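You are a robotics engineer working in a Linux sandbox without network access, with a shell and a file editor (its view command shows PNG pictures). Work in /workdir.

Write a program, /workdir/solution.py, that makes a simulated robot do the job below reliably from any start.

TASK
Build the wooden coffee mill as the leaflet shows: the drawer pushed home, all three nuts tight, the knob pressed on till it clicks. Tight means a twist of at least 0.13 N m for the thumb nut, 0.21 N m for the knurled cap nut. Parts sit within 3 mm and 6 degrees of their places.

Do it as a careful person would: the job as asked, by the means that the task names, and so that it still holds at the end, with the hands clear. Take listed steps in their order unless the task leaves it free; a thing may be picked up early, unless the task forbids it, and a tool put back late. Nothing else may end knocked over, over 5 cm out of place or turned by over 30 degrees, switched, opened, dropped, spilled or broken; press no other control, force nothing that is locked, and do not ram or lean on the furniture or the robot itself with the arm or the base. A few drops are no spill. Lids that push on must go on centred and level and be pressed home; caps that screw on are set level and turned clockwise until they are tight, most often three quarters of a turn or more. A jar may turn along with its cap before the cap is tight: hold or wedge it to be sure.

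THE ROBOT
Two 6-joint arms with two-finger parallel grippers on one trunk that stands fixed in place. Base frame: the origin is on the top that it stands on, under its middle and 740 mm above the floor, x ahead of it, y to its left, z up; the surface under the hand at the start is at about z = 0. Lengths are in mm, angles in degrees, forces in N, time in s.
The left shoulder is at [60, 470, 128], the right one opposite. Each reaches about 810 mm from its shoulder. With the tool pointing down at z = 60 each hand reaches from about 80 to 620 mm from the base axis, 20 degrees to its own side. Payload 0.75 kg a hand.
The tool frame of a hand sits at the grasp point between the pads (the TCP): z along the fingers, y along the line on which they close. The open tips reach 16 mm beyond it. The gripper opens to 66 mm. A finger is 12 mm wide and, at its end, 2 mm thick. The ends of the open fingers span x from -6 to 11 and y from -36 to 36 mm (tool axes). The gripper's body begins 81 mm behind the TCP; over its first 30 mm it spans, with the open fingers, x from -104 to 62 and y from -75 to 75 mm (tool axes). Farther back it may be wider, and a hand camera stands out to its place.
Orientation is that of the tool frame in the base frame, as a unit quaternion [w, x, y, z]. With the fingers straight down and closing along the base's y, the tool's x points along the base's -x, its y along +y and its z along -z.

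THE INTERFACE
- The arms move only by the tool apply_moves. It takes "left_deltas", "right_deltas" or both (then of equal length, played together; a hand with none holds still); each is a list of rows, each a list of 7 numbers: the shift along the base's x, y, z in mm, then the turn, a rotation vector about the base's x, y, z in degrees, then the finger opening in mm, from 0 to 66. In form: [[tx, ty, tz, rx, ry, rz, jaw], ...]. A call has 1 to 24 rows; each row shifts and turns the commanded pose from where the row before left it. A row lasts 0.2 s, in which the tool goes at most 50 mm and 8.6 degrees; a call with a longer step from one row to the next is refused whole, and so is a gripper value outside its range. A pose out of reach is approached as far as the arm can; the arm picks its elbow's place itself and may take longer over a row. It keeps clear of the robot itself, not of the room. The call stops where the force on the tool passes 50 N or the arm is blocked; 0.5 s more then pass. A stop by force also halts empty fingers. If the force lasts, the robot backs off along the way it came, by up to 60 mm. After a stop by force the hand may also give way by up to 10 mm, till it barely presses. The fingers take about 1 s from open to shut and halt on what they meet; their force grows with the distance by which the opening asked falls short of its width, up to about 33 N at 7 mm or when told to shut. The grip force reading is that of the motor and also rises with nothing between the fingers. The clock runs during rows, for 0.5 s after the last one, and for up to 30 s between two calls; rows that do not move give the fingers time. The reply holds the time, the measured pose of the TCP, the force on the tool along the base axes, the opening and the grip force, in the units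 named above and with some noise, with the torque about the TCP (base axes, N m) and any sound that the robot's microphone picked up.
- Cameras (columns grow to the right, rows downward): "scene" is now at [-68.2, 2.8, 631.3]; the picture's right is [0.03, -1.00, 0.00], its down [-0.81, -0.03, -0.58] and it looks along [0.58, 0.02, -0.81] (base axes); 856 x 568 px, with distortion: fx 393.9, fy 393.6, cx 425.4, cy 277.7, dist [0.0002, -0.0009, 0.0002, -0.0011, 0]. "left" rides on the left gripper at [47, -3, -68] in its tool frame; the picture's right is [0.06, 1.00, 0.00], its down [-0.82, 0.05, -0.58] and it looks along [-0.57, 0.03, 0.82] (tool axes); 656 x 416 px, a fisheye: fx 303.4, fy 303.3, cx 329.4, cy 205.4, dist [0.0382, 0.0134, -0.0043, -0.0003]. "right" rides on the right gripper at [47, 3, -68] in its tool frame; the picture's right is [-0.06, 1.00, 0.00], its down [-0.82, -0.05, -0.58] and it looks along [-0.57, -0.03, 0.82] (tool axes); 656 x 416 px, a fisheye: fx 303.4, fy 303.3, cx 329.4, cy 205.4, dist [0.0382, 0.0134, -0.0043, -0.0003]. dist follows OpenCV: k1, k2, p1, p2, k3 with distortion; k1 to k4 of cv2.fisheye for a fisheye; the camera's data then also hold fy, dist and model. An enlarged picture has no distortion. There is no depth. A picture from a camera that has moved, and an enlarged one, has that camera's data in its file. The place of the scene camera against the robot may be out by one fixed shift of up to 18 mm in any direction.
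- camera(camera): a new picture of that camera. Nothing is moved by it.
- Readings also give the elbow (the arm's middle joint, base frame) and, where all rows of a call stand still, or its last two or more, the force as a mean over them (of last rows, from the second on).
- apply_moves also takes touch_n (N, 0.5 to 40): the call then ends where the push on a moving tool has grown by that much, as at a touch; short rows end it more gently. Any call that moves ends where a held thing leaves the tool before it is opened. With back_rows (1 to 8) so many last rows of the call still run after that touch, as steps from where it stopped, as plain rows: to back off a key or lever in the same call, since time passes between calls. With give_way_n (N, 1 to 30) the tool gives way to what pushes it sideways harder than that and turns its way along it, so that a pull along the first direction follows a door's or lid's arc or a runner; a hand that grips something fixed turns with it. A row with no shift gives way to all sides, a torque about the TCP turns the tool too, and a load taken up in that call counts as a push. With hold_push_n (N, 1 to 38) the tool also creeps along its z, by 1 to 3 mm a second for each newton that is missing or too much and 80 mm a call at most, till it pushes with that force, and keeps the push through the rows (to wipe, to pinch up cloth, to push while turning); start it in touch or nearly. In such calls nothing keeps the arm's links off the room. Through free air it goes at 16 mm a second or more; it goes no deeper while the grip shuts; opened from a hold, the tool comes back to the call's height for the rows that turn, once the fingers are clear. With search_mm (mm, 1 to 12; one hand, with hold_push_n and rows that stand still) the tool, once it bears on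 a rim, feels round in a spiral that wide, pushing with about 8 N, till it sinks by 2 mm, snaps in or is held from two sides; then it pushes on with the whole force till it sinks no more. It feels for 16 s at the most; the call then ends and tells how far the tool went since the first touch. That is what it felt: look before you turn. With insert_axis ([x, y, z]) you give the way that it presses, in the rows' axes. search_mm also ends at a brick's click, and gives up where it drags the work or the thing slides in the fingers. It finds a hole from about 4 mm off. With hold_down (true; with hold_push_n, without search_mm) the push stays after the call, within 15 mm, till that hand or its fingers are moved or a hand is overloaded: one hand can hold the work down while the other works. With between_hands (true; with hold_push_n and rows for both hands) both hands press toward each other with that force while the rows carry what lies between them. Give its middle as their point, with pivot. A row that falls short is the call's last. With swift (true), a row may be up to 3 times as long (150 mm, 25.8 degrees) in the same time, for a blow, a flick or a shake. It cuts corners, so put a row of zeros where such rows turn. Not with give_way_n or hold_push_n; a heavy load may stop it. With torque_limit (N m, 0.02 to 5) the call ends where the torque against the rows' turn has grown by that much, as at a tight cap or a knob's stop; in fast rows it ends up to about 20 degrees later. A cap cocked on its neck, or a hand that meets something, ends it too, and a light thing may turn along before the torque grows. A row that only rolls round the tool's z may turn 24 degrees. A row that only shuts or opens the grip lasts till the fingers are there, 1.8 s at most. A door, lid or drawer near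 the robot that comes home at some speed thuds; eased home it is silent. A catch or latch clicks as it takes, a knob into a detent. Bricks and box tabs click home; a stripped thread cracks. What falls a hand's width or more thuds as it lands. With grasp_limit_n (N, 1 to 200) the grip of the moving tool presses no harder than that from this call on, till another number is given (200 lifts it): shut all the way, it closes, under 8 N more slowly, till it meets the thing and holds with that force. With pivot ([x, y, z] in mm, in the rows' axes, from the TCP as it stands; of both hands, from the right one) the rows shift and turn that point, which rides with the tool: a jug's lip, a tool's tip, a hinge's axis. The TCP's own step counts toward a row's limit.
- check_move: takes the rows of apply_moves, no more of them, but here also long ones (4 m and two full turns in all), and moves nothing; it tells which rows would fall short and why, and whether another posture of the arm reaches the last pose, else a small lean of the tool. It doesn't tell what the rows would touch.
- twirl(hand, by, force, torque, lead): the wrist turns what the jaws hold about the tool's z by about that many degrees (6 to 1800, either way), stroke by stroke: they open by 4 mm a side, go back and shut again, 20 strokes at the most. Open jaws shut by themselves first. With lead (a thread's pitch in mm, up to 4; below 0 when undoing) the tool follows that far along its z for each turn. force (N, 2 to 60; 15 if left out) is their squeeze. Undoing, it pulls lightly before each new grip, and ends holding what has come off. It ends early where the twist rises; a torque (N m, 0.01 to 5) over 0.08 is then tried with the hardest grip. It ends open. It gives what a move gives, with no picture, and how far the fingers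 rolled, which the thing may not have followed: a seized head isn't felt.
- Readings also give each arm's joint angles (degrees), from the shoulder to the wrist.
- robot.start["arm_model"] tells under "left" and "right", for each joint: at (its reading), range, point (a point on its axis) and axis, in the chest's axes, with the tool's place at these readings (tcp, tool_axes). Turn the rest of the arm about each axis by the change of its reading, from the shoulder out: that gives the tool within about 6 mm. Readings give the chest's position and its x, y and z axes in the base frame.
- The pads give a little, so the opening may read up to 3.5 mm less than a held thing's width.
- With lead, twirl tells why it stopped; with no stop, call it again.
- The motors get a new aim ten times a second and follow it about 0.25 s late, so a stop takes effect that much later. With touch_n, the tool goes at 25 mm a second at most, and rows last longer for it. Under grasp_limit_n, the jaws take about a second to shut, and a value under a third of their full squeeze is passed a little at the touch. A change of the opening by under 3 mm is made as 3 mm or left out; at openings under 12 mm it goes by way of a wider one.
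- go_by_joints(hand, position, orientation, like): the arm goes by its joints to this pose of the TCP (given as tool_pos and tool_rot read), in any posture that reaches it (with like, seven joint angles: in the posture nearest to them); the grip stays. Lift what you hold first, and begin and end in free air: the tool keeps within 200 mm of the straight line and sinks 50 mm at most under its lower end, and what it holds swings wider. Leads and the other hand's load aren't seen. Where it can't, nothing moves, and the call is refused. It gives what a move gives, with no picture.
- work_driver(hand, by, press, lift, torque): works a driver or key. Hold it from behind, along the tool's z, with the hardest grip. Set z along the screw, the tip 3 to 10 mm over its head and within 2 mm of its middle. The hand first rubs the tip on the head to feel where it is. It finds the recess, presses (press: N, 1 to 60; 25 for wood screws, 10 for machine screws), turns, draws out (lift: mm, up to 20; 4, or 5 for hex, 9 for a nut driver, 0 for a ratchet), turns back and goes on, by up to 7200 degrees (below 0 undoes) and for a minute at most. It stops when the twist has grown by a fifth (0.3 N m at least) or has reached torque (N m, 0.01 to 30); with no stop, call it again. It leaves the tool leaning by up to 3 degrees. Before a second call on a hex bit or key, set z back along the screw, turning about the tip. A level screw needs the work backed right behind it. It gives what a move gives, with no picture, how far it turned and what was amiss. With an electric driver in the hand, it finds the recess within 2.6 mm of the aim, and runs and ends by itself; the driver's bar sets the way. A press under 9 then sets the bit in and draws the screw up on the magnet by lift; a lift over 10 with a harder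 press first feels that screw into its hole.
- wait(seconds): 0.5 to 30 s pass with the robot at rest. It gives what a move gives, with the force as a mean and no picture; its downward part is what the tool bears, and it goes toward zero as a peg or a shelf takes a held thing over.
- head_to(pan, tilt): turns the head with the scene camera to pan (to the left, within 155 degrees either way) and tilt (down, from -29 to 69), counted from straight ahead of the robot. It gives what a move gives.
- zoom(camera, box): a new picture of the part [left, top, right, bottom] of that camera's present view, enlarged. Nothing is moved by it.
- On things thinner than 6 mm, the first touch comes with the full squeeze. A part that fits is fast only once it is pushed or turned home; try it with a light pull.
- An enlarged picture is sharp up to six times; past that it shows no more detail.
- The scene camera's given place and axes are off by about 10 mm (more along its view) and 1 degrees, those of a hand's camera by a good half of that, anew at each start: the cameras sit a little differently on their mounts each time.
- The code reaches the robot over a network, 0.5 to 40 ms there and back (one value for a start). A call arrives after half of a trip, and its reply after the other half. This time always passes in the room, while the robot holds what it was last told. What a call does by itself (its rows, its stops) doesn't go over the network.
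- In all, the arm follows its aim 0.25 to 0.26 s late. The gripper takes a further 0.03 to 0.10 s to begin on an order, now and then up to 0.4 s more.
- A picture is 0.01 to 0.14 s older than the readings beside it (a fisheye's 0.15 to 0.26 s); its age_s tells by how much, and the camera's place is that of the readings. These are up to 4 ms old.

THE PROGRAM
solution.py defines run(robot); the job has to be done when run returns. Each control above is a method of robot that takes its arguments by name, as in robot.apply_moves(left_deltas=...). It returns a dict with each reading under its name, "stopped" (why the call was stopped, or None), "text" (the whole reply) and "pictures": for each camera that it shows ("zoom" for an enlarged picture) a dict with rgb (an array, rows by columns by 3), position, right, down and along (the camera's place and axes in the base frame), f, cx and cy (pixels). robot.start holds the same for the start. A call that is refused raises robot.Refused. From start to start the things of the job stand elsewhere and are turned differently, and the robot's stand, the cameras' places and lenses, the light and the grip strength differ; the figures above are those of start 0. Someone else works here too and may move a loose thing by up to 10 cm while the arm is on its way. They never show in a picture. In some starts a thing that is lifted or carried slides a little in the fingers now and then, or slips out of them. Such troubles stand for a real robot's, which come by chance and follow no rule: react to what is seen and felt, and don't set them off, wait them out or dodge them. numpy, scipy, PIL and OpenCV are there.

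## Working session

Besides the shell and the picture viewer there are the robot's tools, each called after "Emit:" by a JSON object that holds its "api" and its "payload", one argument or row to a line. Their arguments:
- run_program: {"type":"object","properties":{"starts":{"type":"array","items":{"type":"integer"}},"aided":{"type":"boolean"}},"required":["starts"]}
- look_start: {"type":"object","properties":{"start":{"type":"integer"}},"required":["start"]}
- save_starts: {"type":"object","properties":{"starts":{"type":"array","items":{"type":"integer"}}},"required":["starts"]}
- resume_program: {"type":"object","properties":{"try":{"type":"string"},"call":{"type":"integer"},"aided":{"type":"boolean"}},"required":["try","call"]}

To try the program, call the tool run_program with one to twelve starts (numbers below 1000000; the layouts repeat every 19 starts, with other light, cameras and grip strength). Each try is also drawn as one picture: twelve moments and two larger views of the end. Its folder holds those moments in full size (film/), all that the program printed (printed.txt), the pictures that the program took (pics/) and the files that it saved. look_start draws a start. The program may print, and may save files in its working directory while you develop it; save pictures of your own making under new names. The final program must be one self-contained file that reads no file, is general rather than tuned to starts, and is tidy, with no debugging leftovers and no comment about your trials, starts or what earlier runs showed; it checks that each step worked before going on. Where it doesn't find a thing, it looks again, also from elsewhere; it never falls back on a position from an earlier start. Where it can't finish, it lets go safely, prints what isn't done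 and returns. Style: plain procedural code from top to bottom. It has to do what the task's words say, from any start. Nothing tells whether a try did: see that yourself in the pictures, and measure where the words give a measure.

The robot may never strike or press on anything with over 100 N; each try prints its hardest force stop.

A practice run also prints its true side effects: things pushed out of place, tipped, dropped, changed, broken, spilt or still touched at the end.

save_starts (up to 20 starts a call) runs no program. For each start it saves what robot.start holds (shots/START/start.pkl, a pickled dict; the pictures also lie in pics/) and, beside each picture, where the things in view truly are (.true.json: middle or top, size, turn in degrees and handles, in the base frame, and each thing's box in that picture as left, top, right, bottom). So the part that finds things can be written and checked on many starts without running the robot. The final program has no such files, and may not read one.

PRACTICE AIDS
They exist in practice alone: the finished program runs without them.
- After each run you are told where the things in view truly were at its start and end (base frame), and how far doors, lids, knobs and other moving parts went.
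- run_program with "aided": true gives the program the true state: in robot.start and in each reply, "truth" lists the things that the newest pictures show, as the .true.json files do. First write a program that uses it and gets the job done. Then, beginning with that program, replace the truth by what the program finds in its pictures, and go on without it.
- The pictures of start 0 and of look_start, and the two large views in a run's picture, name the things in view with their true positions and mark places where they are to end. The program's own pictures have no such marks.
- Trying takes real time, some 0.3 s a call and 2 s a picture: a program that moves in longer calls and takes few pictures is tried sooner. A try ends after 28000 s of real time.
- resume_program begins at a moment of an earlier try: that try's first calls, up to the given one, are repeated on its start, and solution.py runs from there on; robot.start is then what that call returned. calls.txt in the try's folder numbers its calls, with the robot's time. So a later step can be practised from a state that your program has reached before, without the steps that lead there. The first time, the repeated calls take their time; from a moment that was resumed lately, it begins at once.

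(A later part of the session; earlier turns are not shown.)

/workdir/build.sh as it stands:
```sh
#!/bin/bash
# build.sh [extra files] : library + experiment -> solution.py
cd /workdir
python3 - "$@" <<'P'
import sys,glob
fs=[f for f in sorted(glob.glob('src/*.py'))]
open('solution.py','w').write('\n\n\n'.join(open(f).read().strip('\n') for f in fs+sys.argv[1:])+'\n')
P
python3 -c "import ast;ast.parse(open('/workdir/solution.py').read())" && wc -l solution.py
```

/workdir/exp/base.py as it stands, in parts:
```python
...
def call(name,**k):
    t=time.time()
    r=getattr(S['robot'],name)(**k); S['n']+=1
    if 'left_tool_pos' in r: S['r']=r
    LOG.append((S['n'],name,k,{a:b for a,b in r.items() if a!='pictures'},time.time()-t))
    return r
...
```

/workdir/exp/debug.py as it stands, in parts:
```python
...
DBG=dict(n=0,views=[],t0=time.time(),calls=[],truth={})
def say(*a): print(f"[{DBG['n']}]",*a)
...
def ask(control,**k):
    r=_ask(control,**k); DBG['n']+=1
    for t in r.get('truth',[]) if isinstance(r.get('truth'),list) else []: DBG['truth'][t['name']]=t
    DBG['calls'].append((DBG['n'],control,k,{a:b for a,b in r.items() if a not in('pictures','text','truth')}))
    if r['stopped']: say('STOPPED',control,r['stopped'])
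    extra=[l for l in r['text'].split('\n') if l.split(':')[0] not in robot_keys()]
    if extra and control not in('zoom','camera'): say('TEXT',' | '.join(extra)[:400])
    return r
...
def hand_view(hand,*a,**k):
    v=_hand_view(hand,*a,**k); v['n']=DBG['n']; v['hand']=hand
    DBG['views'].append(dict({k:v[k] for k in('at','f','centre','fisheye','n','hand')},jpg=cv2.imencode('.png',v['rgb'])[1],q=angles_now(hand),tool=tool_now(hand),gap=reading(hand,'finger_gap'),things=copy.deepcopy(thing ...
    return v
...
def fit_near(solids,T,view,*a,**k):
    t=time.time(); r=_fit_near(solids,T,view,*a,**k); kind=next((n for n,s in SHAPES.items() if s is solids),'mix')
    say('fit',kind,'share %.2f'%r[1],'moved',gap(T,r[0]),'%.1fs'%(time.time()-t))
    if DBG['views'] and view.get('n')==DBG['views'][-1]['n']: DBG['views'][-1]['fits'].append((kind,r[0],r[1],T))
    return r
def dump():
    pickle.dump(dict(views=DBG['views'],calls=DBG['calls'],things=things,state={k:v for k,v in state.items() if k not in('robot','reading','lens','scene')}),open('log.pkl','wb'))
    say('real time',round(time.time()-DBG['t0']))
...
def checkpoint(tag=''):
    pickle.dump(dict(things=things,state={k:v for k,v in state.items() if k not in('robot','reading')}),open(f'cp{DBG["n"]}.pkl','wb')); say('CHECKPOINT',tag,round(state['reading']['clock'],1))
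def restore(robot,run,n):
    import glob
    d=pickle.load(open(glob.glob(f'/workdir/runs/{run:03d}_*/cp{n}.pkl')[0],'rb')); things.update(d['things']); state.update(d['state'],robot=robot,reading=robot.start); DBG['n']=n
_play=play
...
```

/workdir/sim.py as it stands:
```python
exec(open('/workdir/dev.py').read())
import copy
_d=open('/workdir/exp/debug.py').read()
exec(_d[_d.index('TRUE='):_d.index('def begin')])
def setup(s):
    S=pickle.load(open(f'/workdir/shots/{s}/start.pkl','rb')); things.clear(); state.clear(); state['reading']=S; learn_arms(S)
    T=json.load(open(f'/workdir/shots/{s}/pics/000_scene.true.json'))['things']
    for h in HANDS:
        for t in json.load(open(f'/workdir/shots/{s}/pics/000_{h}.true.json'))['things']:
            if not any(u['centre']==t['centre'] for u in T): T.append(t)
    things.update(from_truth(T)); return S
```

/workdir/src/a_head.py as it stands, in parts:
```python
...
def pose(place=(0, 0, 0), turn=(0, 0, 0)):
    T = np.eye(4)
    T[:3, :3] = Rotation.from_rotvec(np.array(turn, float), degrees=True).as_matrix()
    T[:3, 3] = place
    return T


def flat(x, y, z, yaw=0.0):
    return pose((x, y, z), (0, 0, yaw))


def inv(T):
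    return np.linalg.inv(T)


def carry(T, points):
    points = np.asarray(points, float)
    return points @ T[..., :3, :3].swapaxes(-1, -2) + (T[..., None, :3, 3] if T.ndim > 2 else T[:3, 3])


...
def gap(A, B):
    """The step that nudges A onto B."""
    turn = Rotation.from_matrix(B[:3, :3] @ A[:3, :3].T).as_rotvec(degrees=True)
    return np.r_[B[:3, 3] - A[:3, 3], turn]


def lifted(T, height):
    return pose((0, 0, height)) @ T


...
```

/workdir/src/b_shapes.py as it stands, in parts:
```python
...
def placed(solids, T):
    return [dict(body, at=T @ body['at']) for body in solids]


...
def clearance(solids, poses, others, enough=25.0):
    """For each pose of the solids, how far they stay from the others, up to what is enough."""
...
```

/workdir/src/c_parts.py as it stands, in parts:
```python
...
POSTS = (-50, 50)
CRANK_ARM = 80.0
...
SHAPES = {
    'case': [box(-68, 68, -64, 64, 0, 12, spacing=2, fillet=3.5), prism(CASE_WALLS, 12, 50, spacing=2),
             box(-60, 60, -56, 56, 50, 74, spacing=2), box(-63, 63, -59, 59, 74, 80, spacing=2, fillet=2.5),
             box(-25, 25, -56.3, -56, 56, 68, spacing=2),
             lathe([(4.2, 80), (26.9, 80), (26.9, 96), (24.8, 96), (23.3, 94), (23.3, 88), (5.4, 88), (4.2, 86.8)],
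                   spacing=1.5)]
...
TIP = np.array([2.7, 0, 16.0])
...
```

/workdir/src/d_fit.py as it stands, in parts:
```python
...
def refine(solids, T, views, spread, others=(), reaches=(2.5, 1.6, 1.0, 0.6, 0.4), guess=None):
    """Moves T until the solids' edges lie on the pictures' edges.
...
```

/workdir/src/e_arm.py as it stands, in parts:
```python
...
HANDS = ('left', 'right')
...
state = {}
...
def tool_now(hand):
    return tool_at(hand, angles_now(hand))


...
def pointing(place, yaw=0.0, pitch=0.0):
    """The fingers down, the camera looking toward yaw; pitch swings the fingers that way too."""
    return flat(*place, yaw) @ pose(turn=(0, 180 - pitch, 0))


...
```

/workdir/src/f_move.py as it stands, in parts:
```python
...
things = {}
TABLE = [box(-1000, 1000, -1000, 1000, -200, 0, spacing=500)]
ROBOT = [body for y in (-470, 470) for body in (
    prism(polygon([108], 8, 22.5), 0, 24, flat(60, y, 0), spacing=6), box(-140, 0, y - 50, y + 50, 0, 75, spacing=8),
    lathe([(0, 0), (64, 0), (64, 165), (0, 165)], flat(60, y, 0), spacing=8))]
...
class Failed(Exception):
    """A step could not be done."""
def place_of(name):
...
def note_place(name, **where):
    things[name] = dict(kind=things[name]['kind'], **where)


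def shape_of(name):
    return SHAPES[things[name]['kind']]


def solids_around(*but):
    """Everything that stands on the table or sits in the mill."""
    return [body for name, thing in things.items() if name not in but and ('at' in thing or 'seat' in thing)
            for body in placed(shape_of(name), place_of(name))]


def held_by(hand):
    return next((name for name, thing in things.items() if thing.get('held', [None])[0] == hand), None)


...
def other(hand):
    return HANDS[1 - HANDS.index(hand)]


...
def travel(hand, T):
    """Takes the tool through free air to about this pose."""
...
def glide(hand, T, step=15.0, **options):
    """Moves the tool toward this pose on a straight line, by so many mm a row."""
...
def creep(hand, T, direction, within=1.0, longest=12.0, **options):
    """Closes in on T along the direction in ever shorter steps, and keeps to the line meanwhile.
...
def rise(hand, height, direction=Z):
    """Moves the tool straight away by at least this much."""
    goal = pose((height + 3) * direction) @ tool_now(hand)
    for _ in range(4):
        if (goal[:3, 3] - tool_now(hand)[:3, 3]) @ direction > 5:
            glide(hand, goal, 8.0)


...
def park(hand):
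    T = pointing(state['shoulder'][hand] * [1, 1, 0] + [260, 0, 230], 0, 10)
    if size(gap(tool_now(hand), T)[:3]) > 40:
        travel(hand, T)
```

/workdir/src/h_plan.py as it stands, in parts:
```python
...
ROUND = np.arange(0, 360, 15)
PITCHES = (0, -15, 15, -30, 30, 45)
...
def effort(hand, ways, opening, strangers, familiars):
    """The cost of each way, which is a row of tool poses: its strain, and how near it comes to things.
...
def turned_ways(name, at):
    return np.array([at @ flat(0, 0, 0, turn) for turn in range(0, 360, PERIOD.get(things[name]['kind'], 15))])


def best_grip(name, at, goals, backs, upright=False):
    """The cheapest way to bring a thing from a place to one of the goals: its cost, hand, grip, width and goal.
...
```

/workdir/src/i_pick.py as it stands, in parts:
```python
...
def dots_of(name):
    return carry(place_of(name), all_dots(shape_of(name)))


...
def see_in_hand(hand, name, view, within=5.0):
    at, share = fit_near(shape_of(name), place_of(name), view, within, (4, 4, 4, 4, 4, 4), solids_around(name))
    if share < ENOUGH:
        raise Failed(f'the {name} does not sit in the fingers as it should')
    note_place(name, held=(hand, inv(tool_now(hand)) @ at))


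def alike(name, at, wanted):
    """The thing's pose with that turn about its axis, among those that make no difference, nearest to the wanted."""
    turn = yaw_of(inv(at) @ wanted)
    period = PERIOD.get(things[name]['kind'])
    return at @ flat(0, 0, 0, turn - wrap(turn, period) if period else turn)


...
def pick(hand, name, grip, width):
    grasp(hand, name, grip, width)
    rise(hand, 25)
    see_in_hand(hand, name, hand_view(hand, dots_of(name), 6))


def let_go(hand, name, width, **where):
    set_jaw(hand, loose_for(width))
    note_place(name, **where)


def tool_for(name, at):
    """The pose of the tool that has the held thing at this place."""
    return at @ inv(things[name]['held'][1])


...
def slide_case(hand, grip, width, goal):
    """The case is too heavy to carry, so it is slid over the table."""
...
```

Emit:
{"api": "resume_program", "payload": {
  "try": "009_start2",
  "call": 30,
  "aided": true
}}

```text
start 2: the program ran to its end; ended at 91 s after 18 calls; force stops 0; side effects: none; picture: runs/010_start2/film.png
truly, at the start (base frame, mm): mill case middle [353.0, 4.0, 73.0], turned -104.0 degrees; burr shaft middle [165.0, 131.0, 50.0], turned -166.0 degrees; ring burr middle [410.0, 223.0, 4.0], turned 71.0 degrees; mill hopper middle [357.0, 414.0, 20.0], turned 90.0 degrees; bearing bridge middle [154.0, -39.0, 0.0], turned 97.0 degrees; nylon collar middle [210.0, 58.0, 1.0], turned -100.0 degrees; notched wheel middle [513.0, 77.0, -1.0], turned -146.0 degrees; mill crank middle [339.0, -300.0, 7.0], turned 158.0 degrees; mill drawer middle [103.0, -203.0, 15.0], turned -112.0 degrees; thumb nut middle [534.0, 230.0, 1.0], turned 40.0 degrees; thumb nut middle [348.0, 243.0, 1.0], turned -163.0 degrees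; knurled cap nut middle [534.0, -91.0, 4.0], turned -149.0 degrees; crank knob middle [231.0, -362.0, 9.0], turned -105.0 degrees; shaft block middle [431.0, 149.0, 3.0], turned -88.0 degrees; leaflet middle [671.0, 9.0, 127.0], turned -89.0 degrees
truly, at the end (base frame, mm): mill case middle [297.0, -15.0, 73.0], turned -61.0 degrees; burr shaft middle [165.0, 131.0, 50.0], turned -166.0 degrees; mill hopper middle [357.0, 414.0, 20.0], turned 90.0 degrees; bearing bridge middle [154.0, -39.0, 0.0], turned 97.0 degrees; nylon collar middle [210.0, 58.0, 1.0], turned -100.0 degrees; notched wheel middle [513.0, 77.0, -1.0], turned -146.0 degrees; mill crank middle [339.0, -300.0, 7.0], turned 158.0 degrees; mill drawer middle [103.0, -203.0, 15.0], turned -112.0 degrees; thumb nut middle [534.0, 230.0, 1.0], turned 40.0 degrees; thumb nut middle [348.0, 243.0, 1.0], turned -163.0 degrees; knurled cap nut middle [534.0, -91.0, 4.0], turned -149.0 degrees; crank knob middle [231.0, -362.0, 9.0], turned -105.0 degrees; shaft block middle [431.0, 149.0, 3.0], turned -88.0 degrees; leaflet middle [671.0, 9.0, 127.0], turned -89.0 degrees
[31] 3.301597483681025 left [[-0.73 -0.53  0.42 -3.2 ]
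 [-0.46  0.85  0.26 -2.  ]
 [-0.5   0.   -0.87 99.36]
 [ 0.    0.    0.    1.  ]]
[32]   move right 13 cmd [  65.4  -319.04   26.81] got [  59.53 -307.39   23.92] at [ 316.58 -469.1   228.46] F [ 0.3  0.  -5.6] gap 66.0 
[33]   move left 17 cmd [  28.   -438.89  -79.34] got [  27.03 -434.52  -80.95] at [344.01  39.72 147.95] F [-6.3  8.8 -0.8] gap 66.0 
[34] fit case share 0.46 moved [-0.43  0.17  0.57  0.43 -0.08  0.01] 0.3s
[35]   move left 4 cmd [  3.07 -22.02 -28.83] got [  1.84 -21.86 -28.58] at [345.85  17.86 119.38] F [-6.3  9.   0.7] gap 66.0 
[36] fit case share 0.40 moved [-0.03 -0.29 -0.2   0.03 -0.01 -0.27] 0.2s
[37]   move left 5 cmd [  3.05  -5.65 -10.21] got [  3.52  -4.72 -11.48] at [349.37  13.14 107.89] F [-6.9  9.  -0.4] gap 66.0 
[38]   move left 5 cmd [ 0.75 -4.37 -5.07] got [ 2.32 -3.6  -3.79] at [351.69   9.53 104.1 ] F [-6.2  9.1 -0.2] gap 66.0 
[39]   move left 5 cmd [-1.27 -1.65 -2.9 ] got [-0.47 -1.1  -1.89] at [351.21   8.43 102.22] F [-5.6  9.2  0.4] gap 66.0 
[40]   move left 4 cmd [-0.54 -1.24 -2.29] got [-0.91 -1.8  -3.13] at [350.3    6.63  99.09] F [-5.6  9.9  0.1] gap 66.0 
[41]   move left 3 cmd [0. 0. 0.] got [ 0.29 -0.2   0.2 ] at [350.59   6.43  99.29] F [-8.1 13.4  0.6] gap 52.4 
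[42]   move left 6 cmd [-20.41  -7.61   0.77] got [-13.38  -6.39  -0.47] at [337.21   0.03  98.82] F [ 6.1 -5.1  2.5] gap 52.4 
[43]   move left 7 cmd [-23.3   -7.69   0.86] got [-21.52  -1.78   0.06] at [315.7   -1.74  98.88] F [-2.6 13.8  2.2] gap 52.4 
[44]   move left 7 cmd [-21.78 -11.62   0.64] got [-21.23 -11.69  -0.14] at [294.47 -13.43  98.74] F [-3.6 16.9  1.3] gap 52.1 
[45]   move left 2 cmd [8.78 4.79 0.01] got [-0.4  -0.08 -0.02] at [294.07 -13.51  98.71] F [-2.2  7.8  1.4] gap 52.1 
[46]   move left 3 cmd [0. 0. 0.] got [-0.9  -0.9   0.62] at [293.16 -14.41  99.33] F [-2.5  6.   1.3] gap 62.3 
[47]   move left 9 cmd [-27.2   14.89  54.73] got [-25.93  10.89  45.92] at [267.23  -3.51 145.25] F [  3.6 -12.5  -1.8] gap 62.3 
[48]   move left 3 cmd [-1.7   4.19  8.63] got [-1.24  3.81  8.48] at [265.99   0.3  153.74] F [  3.2 -12.1  -1.9] gap 62.3 
[49] fit case share 0.44 moved [-1.49 -0.73  0.13  0.36 -0.15  1.22] 0.3s
[49] [[  0.49   0.87  -0.   296.62]
 [ -0.87   0.49  -0.01 -13.93]
 [ -0.     0.01   1.     0.13]
 [  0.     0.     0.     1.  ]]
[49] real time 73
```

```bash
cd /workdir
cat > src/j_seat.py <<'E'
# ---------------------------------------------------------------- putting parts into the mill
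# Each part's guide, its seat in the guide's frame, and the heights over the seat from which the hand looks.

CRANK_YAW = 60.0
SEATS = {
    'drawer': ('case', flat(0, -56, 12), ()),
    'shaft': ('case', flat(0, 0, 81, CRANK_YAW), (32, 14)),
    'ring': ('case', flat(0, 0, 88), (114, 18)),
    'hopper': ('case', flat(0, 0, 80), (122, 34)),
    'bridge': ('case', flat(0, 0, 136), (68, 39)),
    'thumb nut 1': ('case', flat(POSTS[0], 0, 146), (36, 17)),
    'thumb nut 2': ('case', flat(POSTS[1], 0, 146), (36, 17)),
    'collar': ('shaft', flat(0, 0, 65), (62,)),
    'wheel': ('shaft', flat(0, 0, 78), (52,)),
    'crank': ('shaft', flat(0, 0, 88), (46, 29)),
    'cap nut': ('shaft', flat(0, 0, 101.2), (36, 17)),
    'knob': ('crank', flat(CRANK_ARM, 0, 9), (42, 23)),
}


def seat_of(name):
    guide, seat, _ = SEATS[name]
    return place_of(guide) @ seat


def in_case(at):
    return inv(place_of('case')) @ at


def see_mill(views, *but):
    """Corrects the belief of where the case stands, from its edges and those of the parts in it."""
    names = [name for name, thing in things.items() if 'seat' in thing and name in FIRM and name not in but]
    solids = SHAPES['case'] + [body for name in names for body in placed(shape_of(name), things[name]['seat'])]
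    others = solids_around('case', *names) + [body for hand in HANDS if held_by(hand)
                                              for body in placed(shape_of(held_by(hand)), place_of(held_by(hand)))]
    at = place_of('case')
    at, share = fit_near(solids, at, views[0], 8, (8, 8, 2, 0.4, 0.4, 4), others)
    at, share = refine(solids, at, views, (2, 2, 2, 0.4, 0.4, 1), others, (0.8, 0.5, 0.4))
    if share < 0.12:
        raise Failed('the case is not where it was')
    note_place('case', at=at)


FIRM = ('drawer', 'hopper', 'bridge')


def see_seated(name, view, spread=(1, 1, 0.2, 0.5, 0.5, 6), within=2.0, yaws=(0,)):
    others = solids_around(name) + [body for hand in HANDS if held_by(hand)
                                    for body in placed(shape_of(held_by(hand)), place_of(held_by(hand)))]
    at, share = fit_near(shape_of(name), place_of(name), view, within, spread, others, yaws)
    if share > 0.12:
        note_place(name, seat=in_case(at))
    return share


def sight(hand, name):
    """Looks at the held part and at where it is to go."""
    guide = SEATS[name][0]
    points = dots_of(name)
    if guide != 'case':
        points = np.vstack([points, carry(seat_of(name), [[0, 0, -10], [0, 0, 20]])])
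    close, whole = hand_view(hand, points, 10), hand_view(hand)
    see_in_hand(hand, name, close, 3)
    see_mill([whole, close])
    if guide != 'case':
        see_seated(guide, close)


def sink(hand, depth, direction=-Z, force=5.0):
    """Goes straight on by this much, or until it meets this force. Returns how far it is short."""
    start = tool_now(hand)[:3, 3]
    for _ in range(6):
        short = depth - (tool_now(hand)[:3, 3] - start) @ direction
        if short < 0.7 or glide(hand, pose(short * direction) @ tool_now(hand), 3.0, touch_n=force)['stopped']:
            break
    return depth - (tool_now(hand)[:3, 3] - start) @ direction


def bring_over(hand, name, planned):
    """Lines the held part up over its seat. Returns how high over the seat it is."""
    def aim(height):
        return lifted(tool_for(name, alike(name, seat_of(name), planned)), height)

    heights = SEATS[name][2]
    travel(hand, aim(heights[0] + 6))
    for height in heights:
        if height != heights[0]:
            creep(hand, aim(height), -Z, 1.5, 25.0)
        sight(hand, name)
    creep(hand, aim(heights[-1] - 4), -Z)
    return gap(aim(0), tool_now(hand))[2]


def plan_for(name, **options):
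    backs = [height * Z for height in np.linspace(3, SEATS[name][2][0] + 6, 4)]
    return best_grip(name, place_of(name), turned_ways(name, seat_of(name)), backs, **options)


def slide_on(name):
    cost, hand, grip, width, goal = plan_for(name)
    pick(hand, name, grip, width)
    short = sink(hand, bring_over(hand, name, goal) - 1.5)
    say('short', short)
    sight(hand, name)
    say('rel', gap(seat_of(name), alike(name, place_of(name), seat_of(name))))
    let_go(hand, name, width, seat=in_case(alike(name, seat_of(name), place_of(name))))
    rise(hand, max(30, 205 + TIP[2] - tool_now(hand)[2, 3]))
    view = hand_view(hand, dots_of(name), 15)
    see_mill([hand_view(hand), view], name)
    before = place_of(name)
    say('share', see_seated(name, view, (3, 3, 3, 3, 3, 6), 5), gap(before, place_of(name)))


def fingertips(hand, point, backs, pitches=PITCHES, flat_way=None):
    """The easiest pose with the shut fingertips at this point, coming in through these shifts, and its cost."""
    poses = np.array([pointing(point, yaw, pitch) @ pose(-TIP) for yaw in ROUND for pitch in pitches])
    ways = np.stack([pose(back) @ poses for back in backs], 1)
    mill = [name for name in things if name == 'case' or 'seat' in things[name]]
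    familiars = [body for name in mill for body in placed(shape_of(name), place_of(name))]
    costs = effort(hand, ways, 0.0, solids_around(*mill) + ROBOT + TABLE, familiars)
    return costs.min(), hand, poses[costs.argmin()]


def fit_drawer():
    def at(out, height=0.0):
        return seat_of('drawer') @ pose((0, -out, height))

    inward = place_of('case')[:3, 1]
    backs = [0 * Z, -35 * inward, -70 * inward, -75 * inward + 25 * Z]
    cost, hand, grip, width, _ = best_grip('drawer', place_of('drawer'), at(32)[None], backs)
    say(cost, hand, grip)
    pick(hand, 'drawer', grip, width)
    travel(hand, tool_for('drawer', at(112, 22)))
    sight(hand, 'drawer')
    creep(hand, tool_for('drawer', at(101, 7)), -Z)
    sight(hand, 'drawer')
    creep(hand, tool_for('drawer', at(98, 0)), -Z, 0.5)
    sight(hand, 'drawer')
    say('rel', gap(seat_of('drawer'), place_of('drawer')))
    short = sink(hand, (at(32)[:3, 3] - place_of('drawer')[:3, 3]) @ inward, inward, 8)
    say('short', short)
    sight(hand, 'drawer')
    out = -carry(inv(seat_of('drawer')), place_of('drawer')[:3, 3])[1]
    let_go(hand, 'drawer', width, seat=in_case(at(out)))
    rise(hand, 40)
    knob = carry(at(out), (0, -38, 18))
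    cost, hand, T = min((fingertips(hand, knob, [0 * Z, 30 * Z, -5 * inward]) for hand in HANDS), key=lambda plan: plan[0])
    say(cost, hand, T)
    park(other(hand))
    state['jaw'][hand] = 0
    travel(hand, lifted(T, 30))
    creep(hand, T, -Z)
    say('short', sink(hand, out + 12, inward, 10))
    glide(hand, pose(-25 * inward) @ tool_now(hand))
    note_place('drawer', seat=SEATS['drawer'][1])
    state['jaw'][hand] = 66
    rise(hand, 60)
    view = hand_view(hand)
    see_mill([view], 'drawer')
    say('share', see_seated('drawer', view, (1, 10, 1, 1, 1, 1), 10), things['drawer']['seat'])
E
python3 - <<'E'
s=open('/workdir/exp/debug.py').read()
s=s.replace("say('CHECKPOINT',tag,round(state['reading']['clock'],1))","say('CHECKPOINT',tag,'resume at',DBG.get('lastmove'),round(state['reading']['clock'],1))")
s=s.replace("    if r['stopped']:","    if 'left_tool_pos' in r and control!='camera': DBG['lastmove']=DBG['n']-DBG.get('skew',0)\n    if r['stopped']:")
s=s.replace("def restore(robot,run,n):","def restore(robot,run,n,call=None):").replace("; DBG['n']=n","; DBG['n']=call or n")
open('/workdir/exp/debug.py','w').write(s)
E
cat > exp/e9.py <<'E'
def run(robot):
  try:
    restore(robot,9,31,30)
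    at=place_of('case'); goal=flat(300,-25,0,-62)
    cost,hand,grip,width,goal=best_grip('case',at,goal[None],[0*Z,25*Z])
    slide_case(hand,grip,width,goal); checkpoint('slid')
    fit_drawer(); checkpoint('drawer')
    for name in ('shaft','ring','hopper','bridge'):
        say('=====',name,plan_for(name)[:3]); slide_on(name); checkpoint(name)
  finally: dump()
E
./build.sh exp/debug.py exp/e9.py; python3 - <<'E'
exec(open('/workdir/sim.py').read())
setup(2); note_place('case',at=flat(300,-25,0,-62))
at=lambda out,h=0: seat_of('drawer')@pose((0,-out,h)); inward=place_of('case')[:3,1]
print(clearance(SHAPES['drawer'],np.array([at(110,5),at(60)]),solids_around('case','drawer')+ROBOT,60.))
print(best_grip('drawer', place_of('drawer'), at(32)[None], [0 * Z, -35 * inward, -70 * inward, -75 * inward + 25 * Z])[:3])
for n in SEATS:
    if n!='drawer':
        t=time.time(); p=plan_for(n,upright='nut' in n); print(n,p[0],p[1:2],np.degrees(np.arcsin(p[2][2,0])) if len(p)>1 else '',round(time.time()-t,1))
    note_place(n,seat=in_case(seat_of(n)))
E
```

```text
1338 solution.py
[ 6.02 11.65]
(np.float64(1.4865686308178203), 'right', array([[-0.  ,  1.  , -0.  ,  0.  ],
       [ 0.97,  0.  ,  0.26,  9.22],
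       [ 0.26,  0.  , -0.97, 28.23],
       [ 0.  ,  0.  ,  0.  ,  1.  ]]))
shaft 0.9300302882276685 ('left',) -15.000000000000014 0.1
ring 5.731402322972111 ('left',) -29.999999999999996 0.1
hopper 3.285946310088728 ('left',) -29.999999999999996 0.3
bridge 0.8079383527838229 ('right',) -15.000000000000014 0.1
thumb nut 1 0.6623837403586658 ('left',) -7.016709298534876e-15 0.1
thumb nut 2 inf ()  0.1
collar 2.3737961538040615 ('left',) -15.000000000000014 0.4
wheel 2.694628474444787 ('left',) -15.000000000000014 0.1
crank 2.5281125253684626 ('right',) 15.000000000000002 0.0
cap nut inf ()  0.1
knob 4.329381930254117 ('right',) -45.000000000000014 0.0
```

```bash
cd /workdir && ls && wc -l src/*.py && cat build.sh && cat exp/debug.py && cat exp/e9.py
```

```text
an1.py
an10.py
an11.py
an2.py
an3.py
an4.py
an8.py
an9.py
build.sh
dev.py
dump.py
exp
g1.py
g10.py
g11.py
g12.py
g13.py
g2.py
g3.py
g4.py
g5.py
g6.py
g7.py
g8.py
g9.py
k1.py
kin.py
kin5.pkl
m.png
m2.png
m3.png
m4.png
mont.py
pics
runs
shots
sim.py
solution.py
src
start0
   76 src/a_head.py
  183 src/b_shapes.py
   96 src/c_parts.py
  145 src/d_fit.py
  106 src/e_arm.py
  146 src/f_move.py
  135 src/g_look.py
  111 src/h_plan.py
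   95 src/i_pick.py
  160 src/j_seat.py
 1253 total
#!/bin/bash
# build.sh [extra files] : library + experiment -> solution.py
cd /workdir
python3 - "$@" <<'P'
import sys,glob
fs=[f for f in sorted(glob.glob('src/*.py'))]
open('solution.py','w').write('\n\n\n'.join(open(f).read().strip('\n') for f in fs+sys.argv[1:])+'\n')
P
python3 -c "import ast;ast.parse(open('/workdir/solution.py').read())" && wc -l solution.py
import pickle,time,copy
from PIL import Image
np.set_printoptions(precision=2,suppress=True,linewidth=200)
DBG=dict(n=0,views=[],t0=time.time(),calls=[],truth={})
def say(*a): print(f"[{DBG['n']}]",*a)
_ask=ask
def ask(control,**k):
    r=_ask(control,**k); DBG['n']+=1
    for t in r.get('truth',[]) if isinstance(r.get('truth'),list) else []: DBG['truth'][t['name']]=t
    DBG['calls'].append((DBG['n'],control,k,{a:b for a,b in r.items() if a not in('pictures','text','truth')}))
    if 'left_tool_pos' in r and control!='camera': DBG['lastmove']=DBG['n']-DBG.get('skew',0)
    if r['stopped']: say('STOPPED',control,r['stopped'])
    extra=[l for l in r['text'].split('\n') if l.split(':')[0] not in robot_keys()]
    if extra and control not in('zoom','camera'): say('TEXT',' | '.join(extra)[:400])
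    return r
def robot_keys(): return {'clock','chest position','chest axes','head pan, tilt',''}|{f'{h}_{k}' for h in HANDS for k in('tool_pos','tool_rot','ft_force','ft_torque','finger_gap','grip_force','joint angles','elbow','mean force')}|{f"{h} joints allow a turn about the tool's z of" for h in HANDS}
_hand_view=hand_view
def hand_view(hand,*a,**k):
    v=_hand_view(hand,*a,**k); v['n']=DBG['n']; v['hand']=hand
    DBG['views'].append(dict({k:v[k] for k in('at','f','centre','fisheye','n','hand')},jpg=cv2.imencode('.png',v['rgb'])[1],q=angles_now(hand),tool=tool_now(hand),gap=reading(hand,'finger_gap'),things=copy.deepcopy(things),fits=[]))
    return v
_fit_near=fit_near
def fit_near(solids,T,view,*a,**k):
    t=time.time(); r=_fit_near(solids,T,view,*a,**k); kind=next((n for n,s in SHAPES.items() if s is solids),'mix')
    say('fit',kind,'share %.2f'%r[1],'moved',gap(T,r[0]),'%.1fs'%(time.time()-t))
    if DBG['views'] and view.get('n')==DBG['views'][-1]['n']: DBG['views'][-1]['fits'].append((kind,r[0],r[1],T))
    return r
def dump():
    pickle.dump(dict(views=DBG['views'],calls=DBG['calls'],things=things,state={k:v for k,v in state.items() if k not in('robot','reading','lens','scene')}),open('log.pkl','wb'))
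    say('real time',round(time.time()-DBG['t0']))
TRUE={'mill case':'case','burr shaft':'shaft','ring burr':'ring','mill hopper':'hopper','bearing bridge':'bridge','nylon collar':'collar','notched wheel':'wheel','mill crank':'crank','mill drawer':'drawer','thumb nut':'thumb nut','knurled cap nut':'cap nut','crank knob':'knob','shaft block':'block','leaflet':'leaflet'}
def from_truth(truth):
    z0=next(t['foot_top_z'][0] for t in truth if t['name']=='mill case'); out={}
    for t in truth:
        kind=TRUE[t['name']]; name=kind
        if kind=='thumb nut': name='thumb nut 2' if 'thumb nut 1' in out else 'thumb nut 1'
        d=all_dots(SHAPES[kind]); mid=(d.min(0)+d.max(0))/2
        T=flat(*(np.array(t['centre'])-[0,0,z0]),t['yaw'])
        if kind in('thumb nut','cap nut'): T=T@flat(0,0,0,12)
        if kind=='wheel': T=T@flat(0,0,0,-4)
        if kind=='knob': T=T@pose(turn=(0,-82,0))
        if kind=='block' and t['tilt']==90: T=T@pose(turn=(90,0,0))
        out[name]=dict(kind=kind,at=T@pose(-mid))
    return out
def begin(robot):
    state.update(robot=robot,reading=robot.start); learn_arms(robot.start)
    things.update(from_truth(robot.start['truth']))
    for hand in HANDS: calibrate_mount(hand,robot.start['pictures'][hand]); say(hand,'mount',state['mount'][hand][:3,3])
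def checkpoint(tag=''):
    pickle.dump(dict(things=things,state={k:v for k,v in state.items() if k not in('robot','reading')}),open(f'cp{DBG["n"]}.pkl','wb')); say('CHECKPOINT',tag,'resume at',DBG.get('lastmove'),round(state['reading']['clock'],1))
def restore(robot,run,n,call=None):
    import glob
    d=pickle.load(open(glob.glob(f'/workdir/runs/{run:03d}_*/cp{n}.pkl')[0],'rb')); things.update(d['things']); state.update(d['state'],robot=robot,reading=robot.start); DBG['n']=call or n
_play=play
def play(hand,rows,**k):
    a=tool_now(hand); r=_play(hand,rows,**k)
    if DBG.get('verbose',True): say('  move',hand,len(rows),'cmd',np.sum(rows,0)[:3],'got',gap(a,tool_now(hand))[:3],'at',tool_now(hand)[:3,3],'F',np.array(reading(hand,'ft_force')),'gap',reading(hand,'finger_gap'),k or '')
    return r
def run(robot):
  try:
    restore(robot,9,31,30)
    at=place_of('case'); goal=flat(300,-25,0,-62)
    cost,hand,grip,width,goal=best_grip('case',at,goal[None],[0*Z,25*Z])
    slide_case(hand,grip,width,goal); checkpoint('slid')
    fit_drawer(); checkpoint('drawer')
    for name in ('shaft','ring','hopper','bridge'):
        say('=====',name,plan_for(name)[:3]); slide_on(name); checkpoint(name)
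  finally: dump()
```

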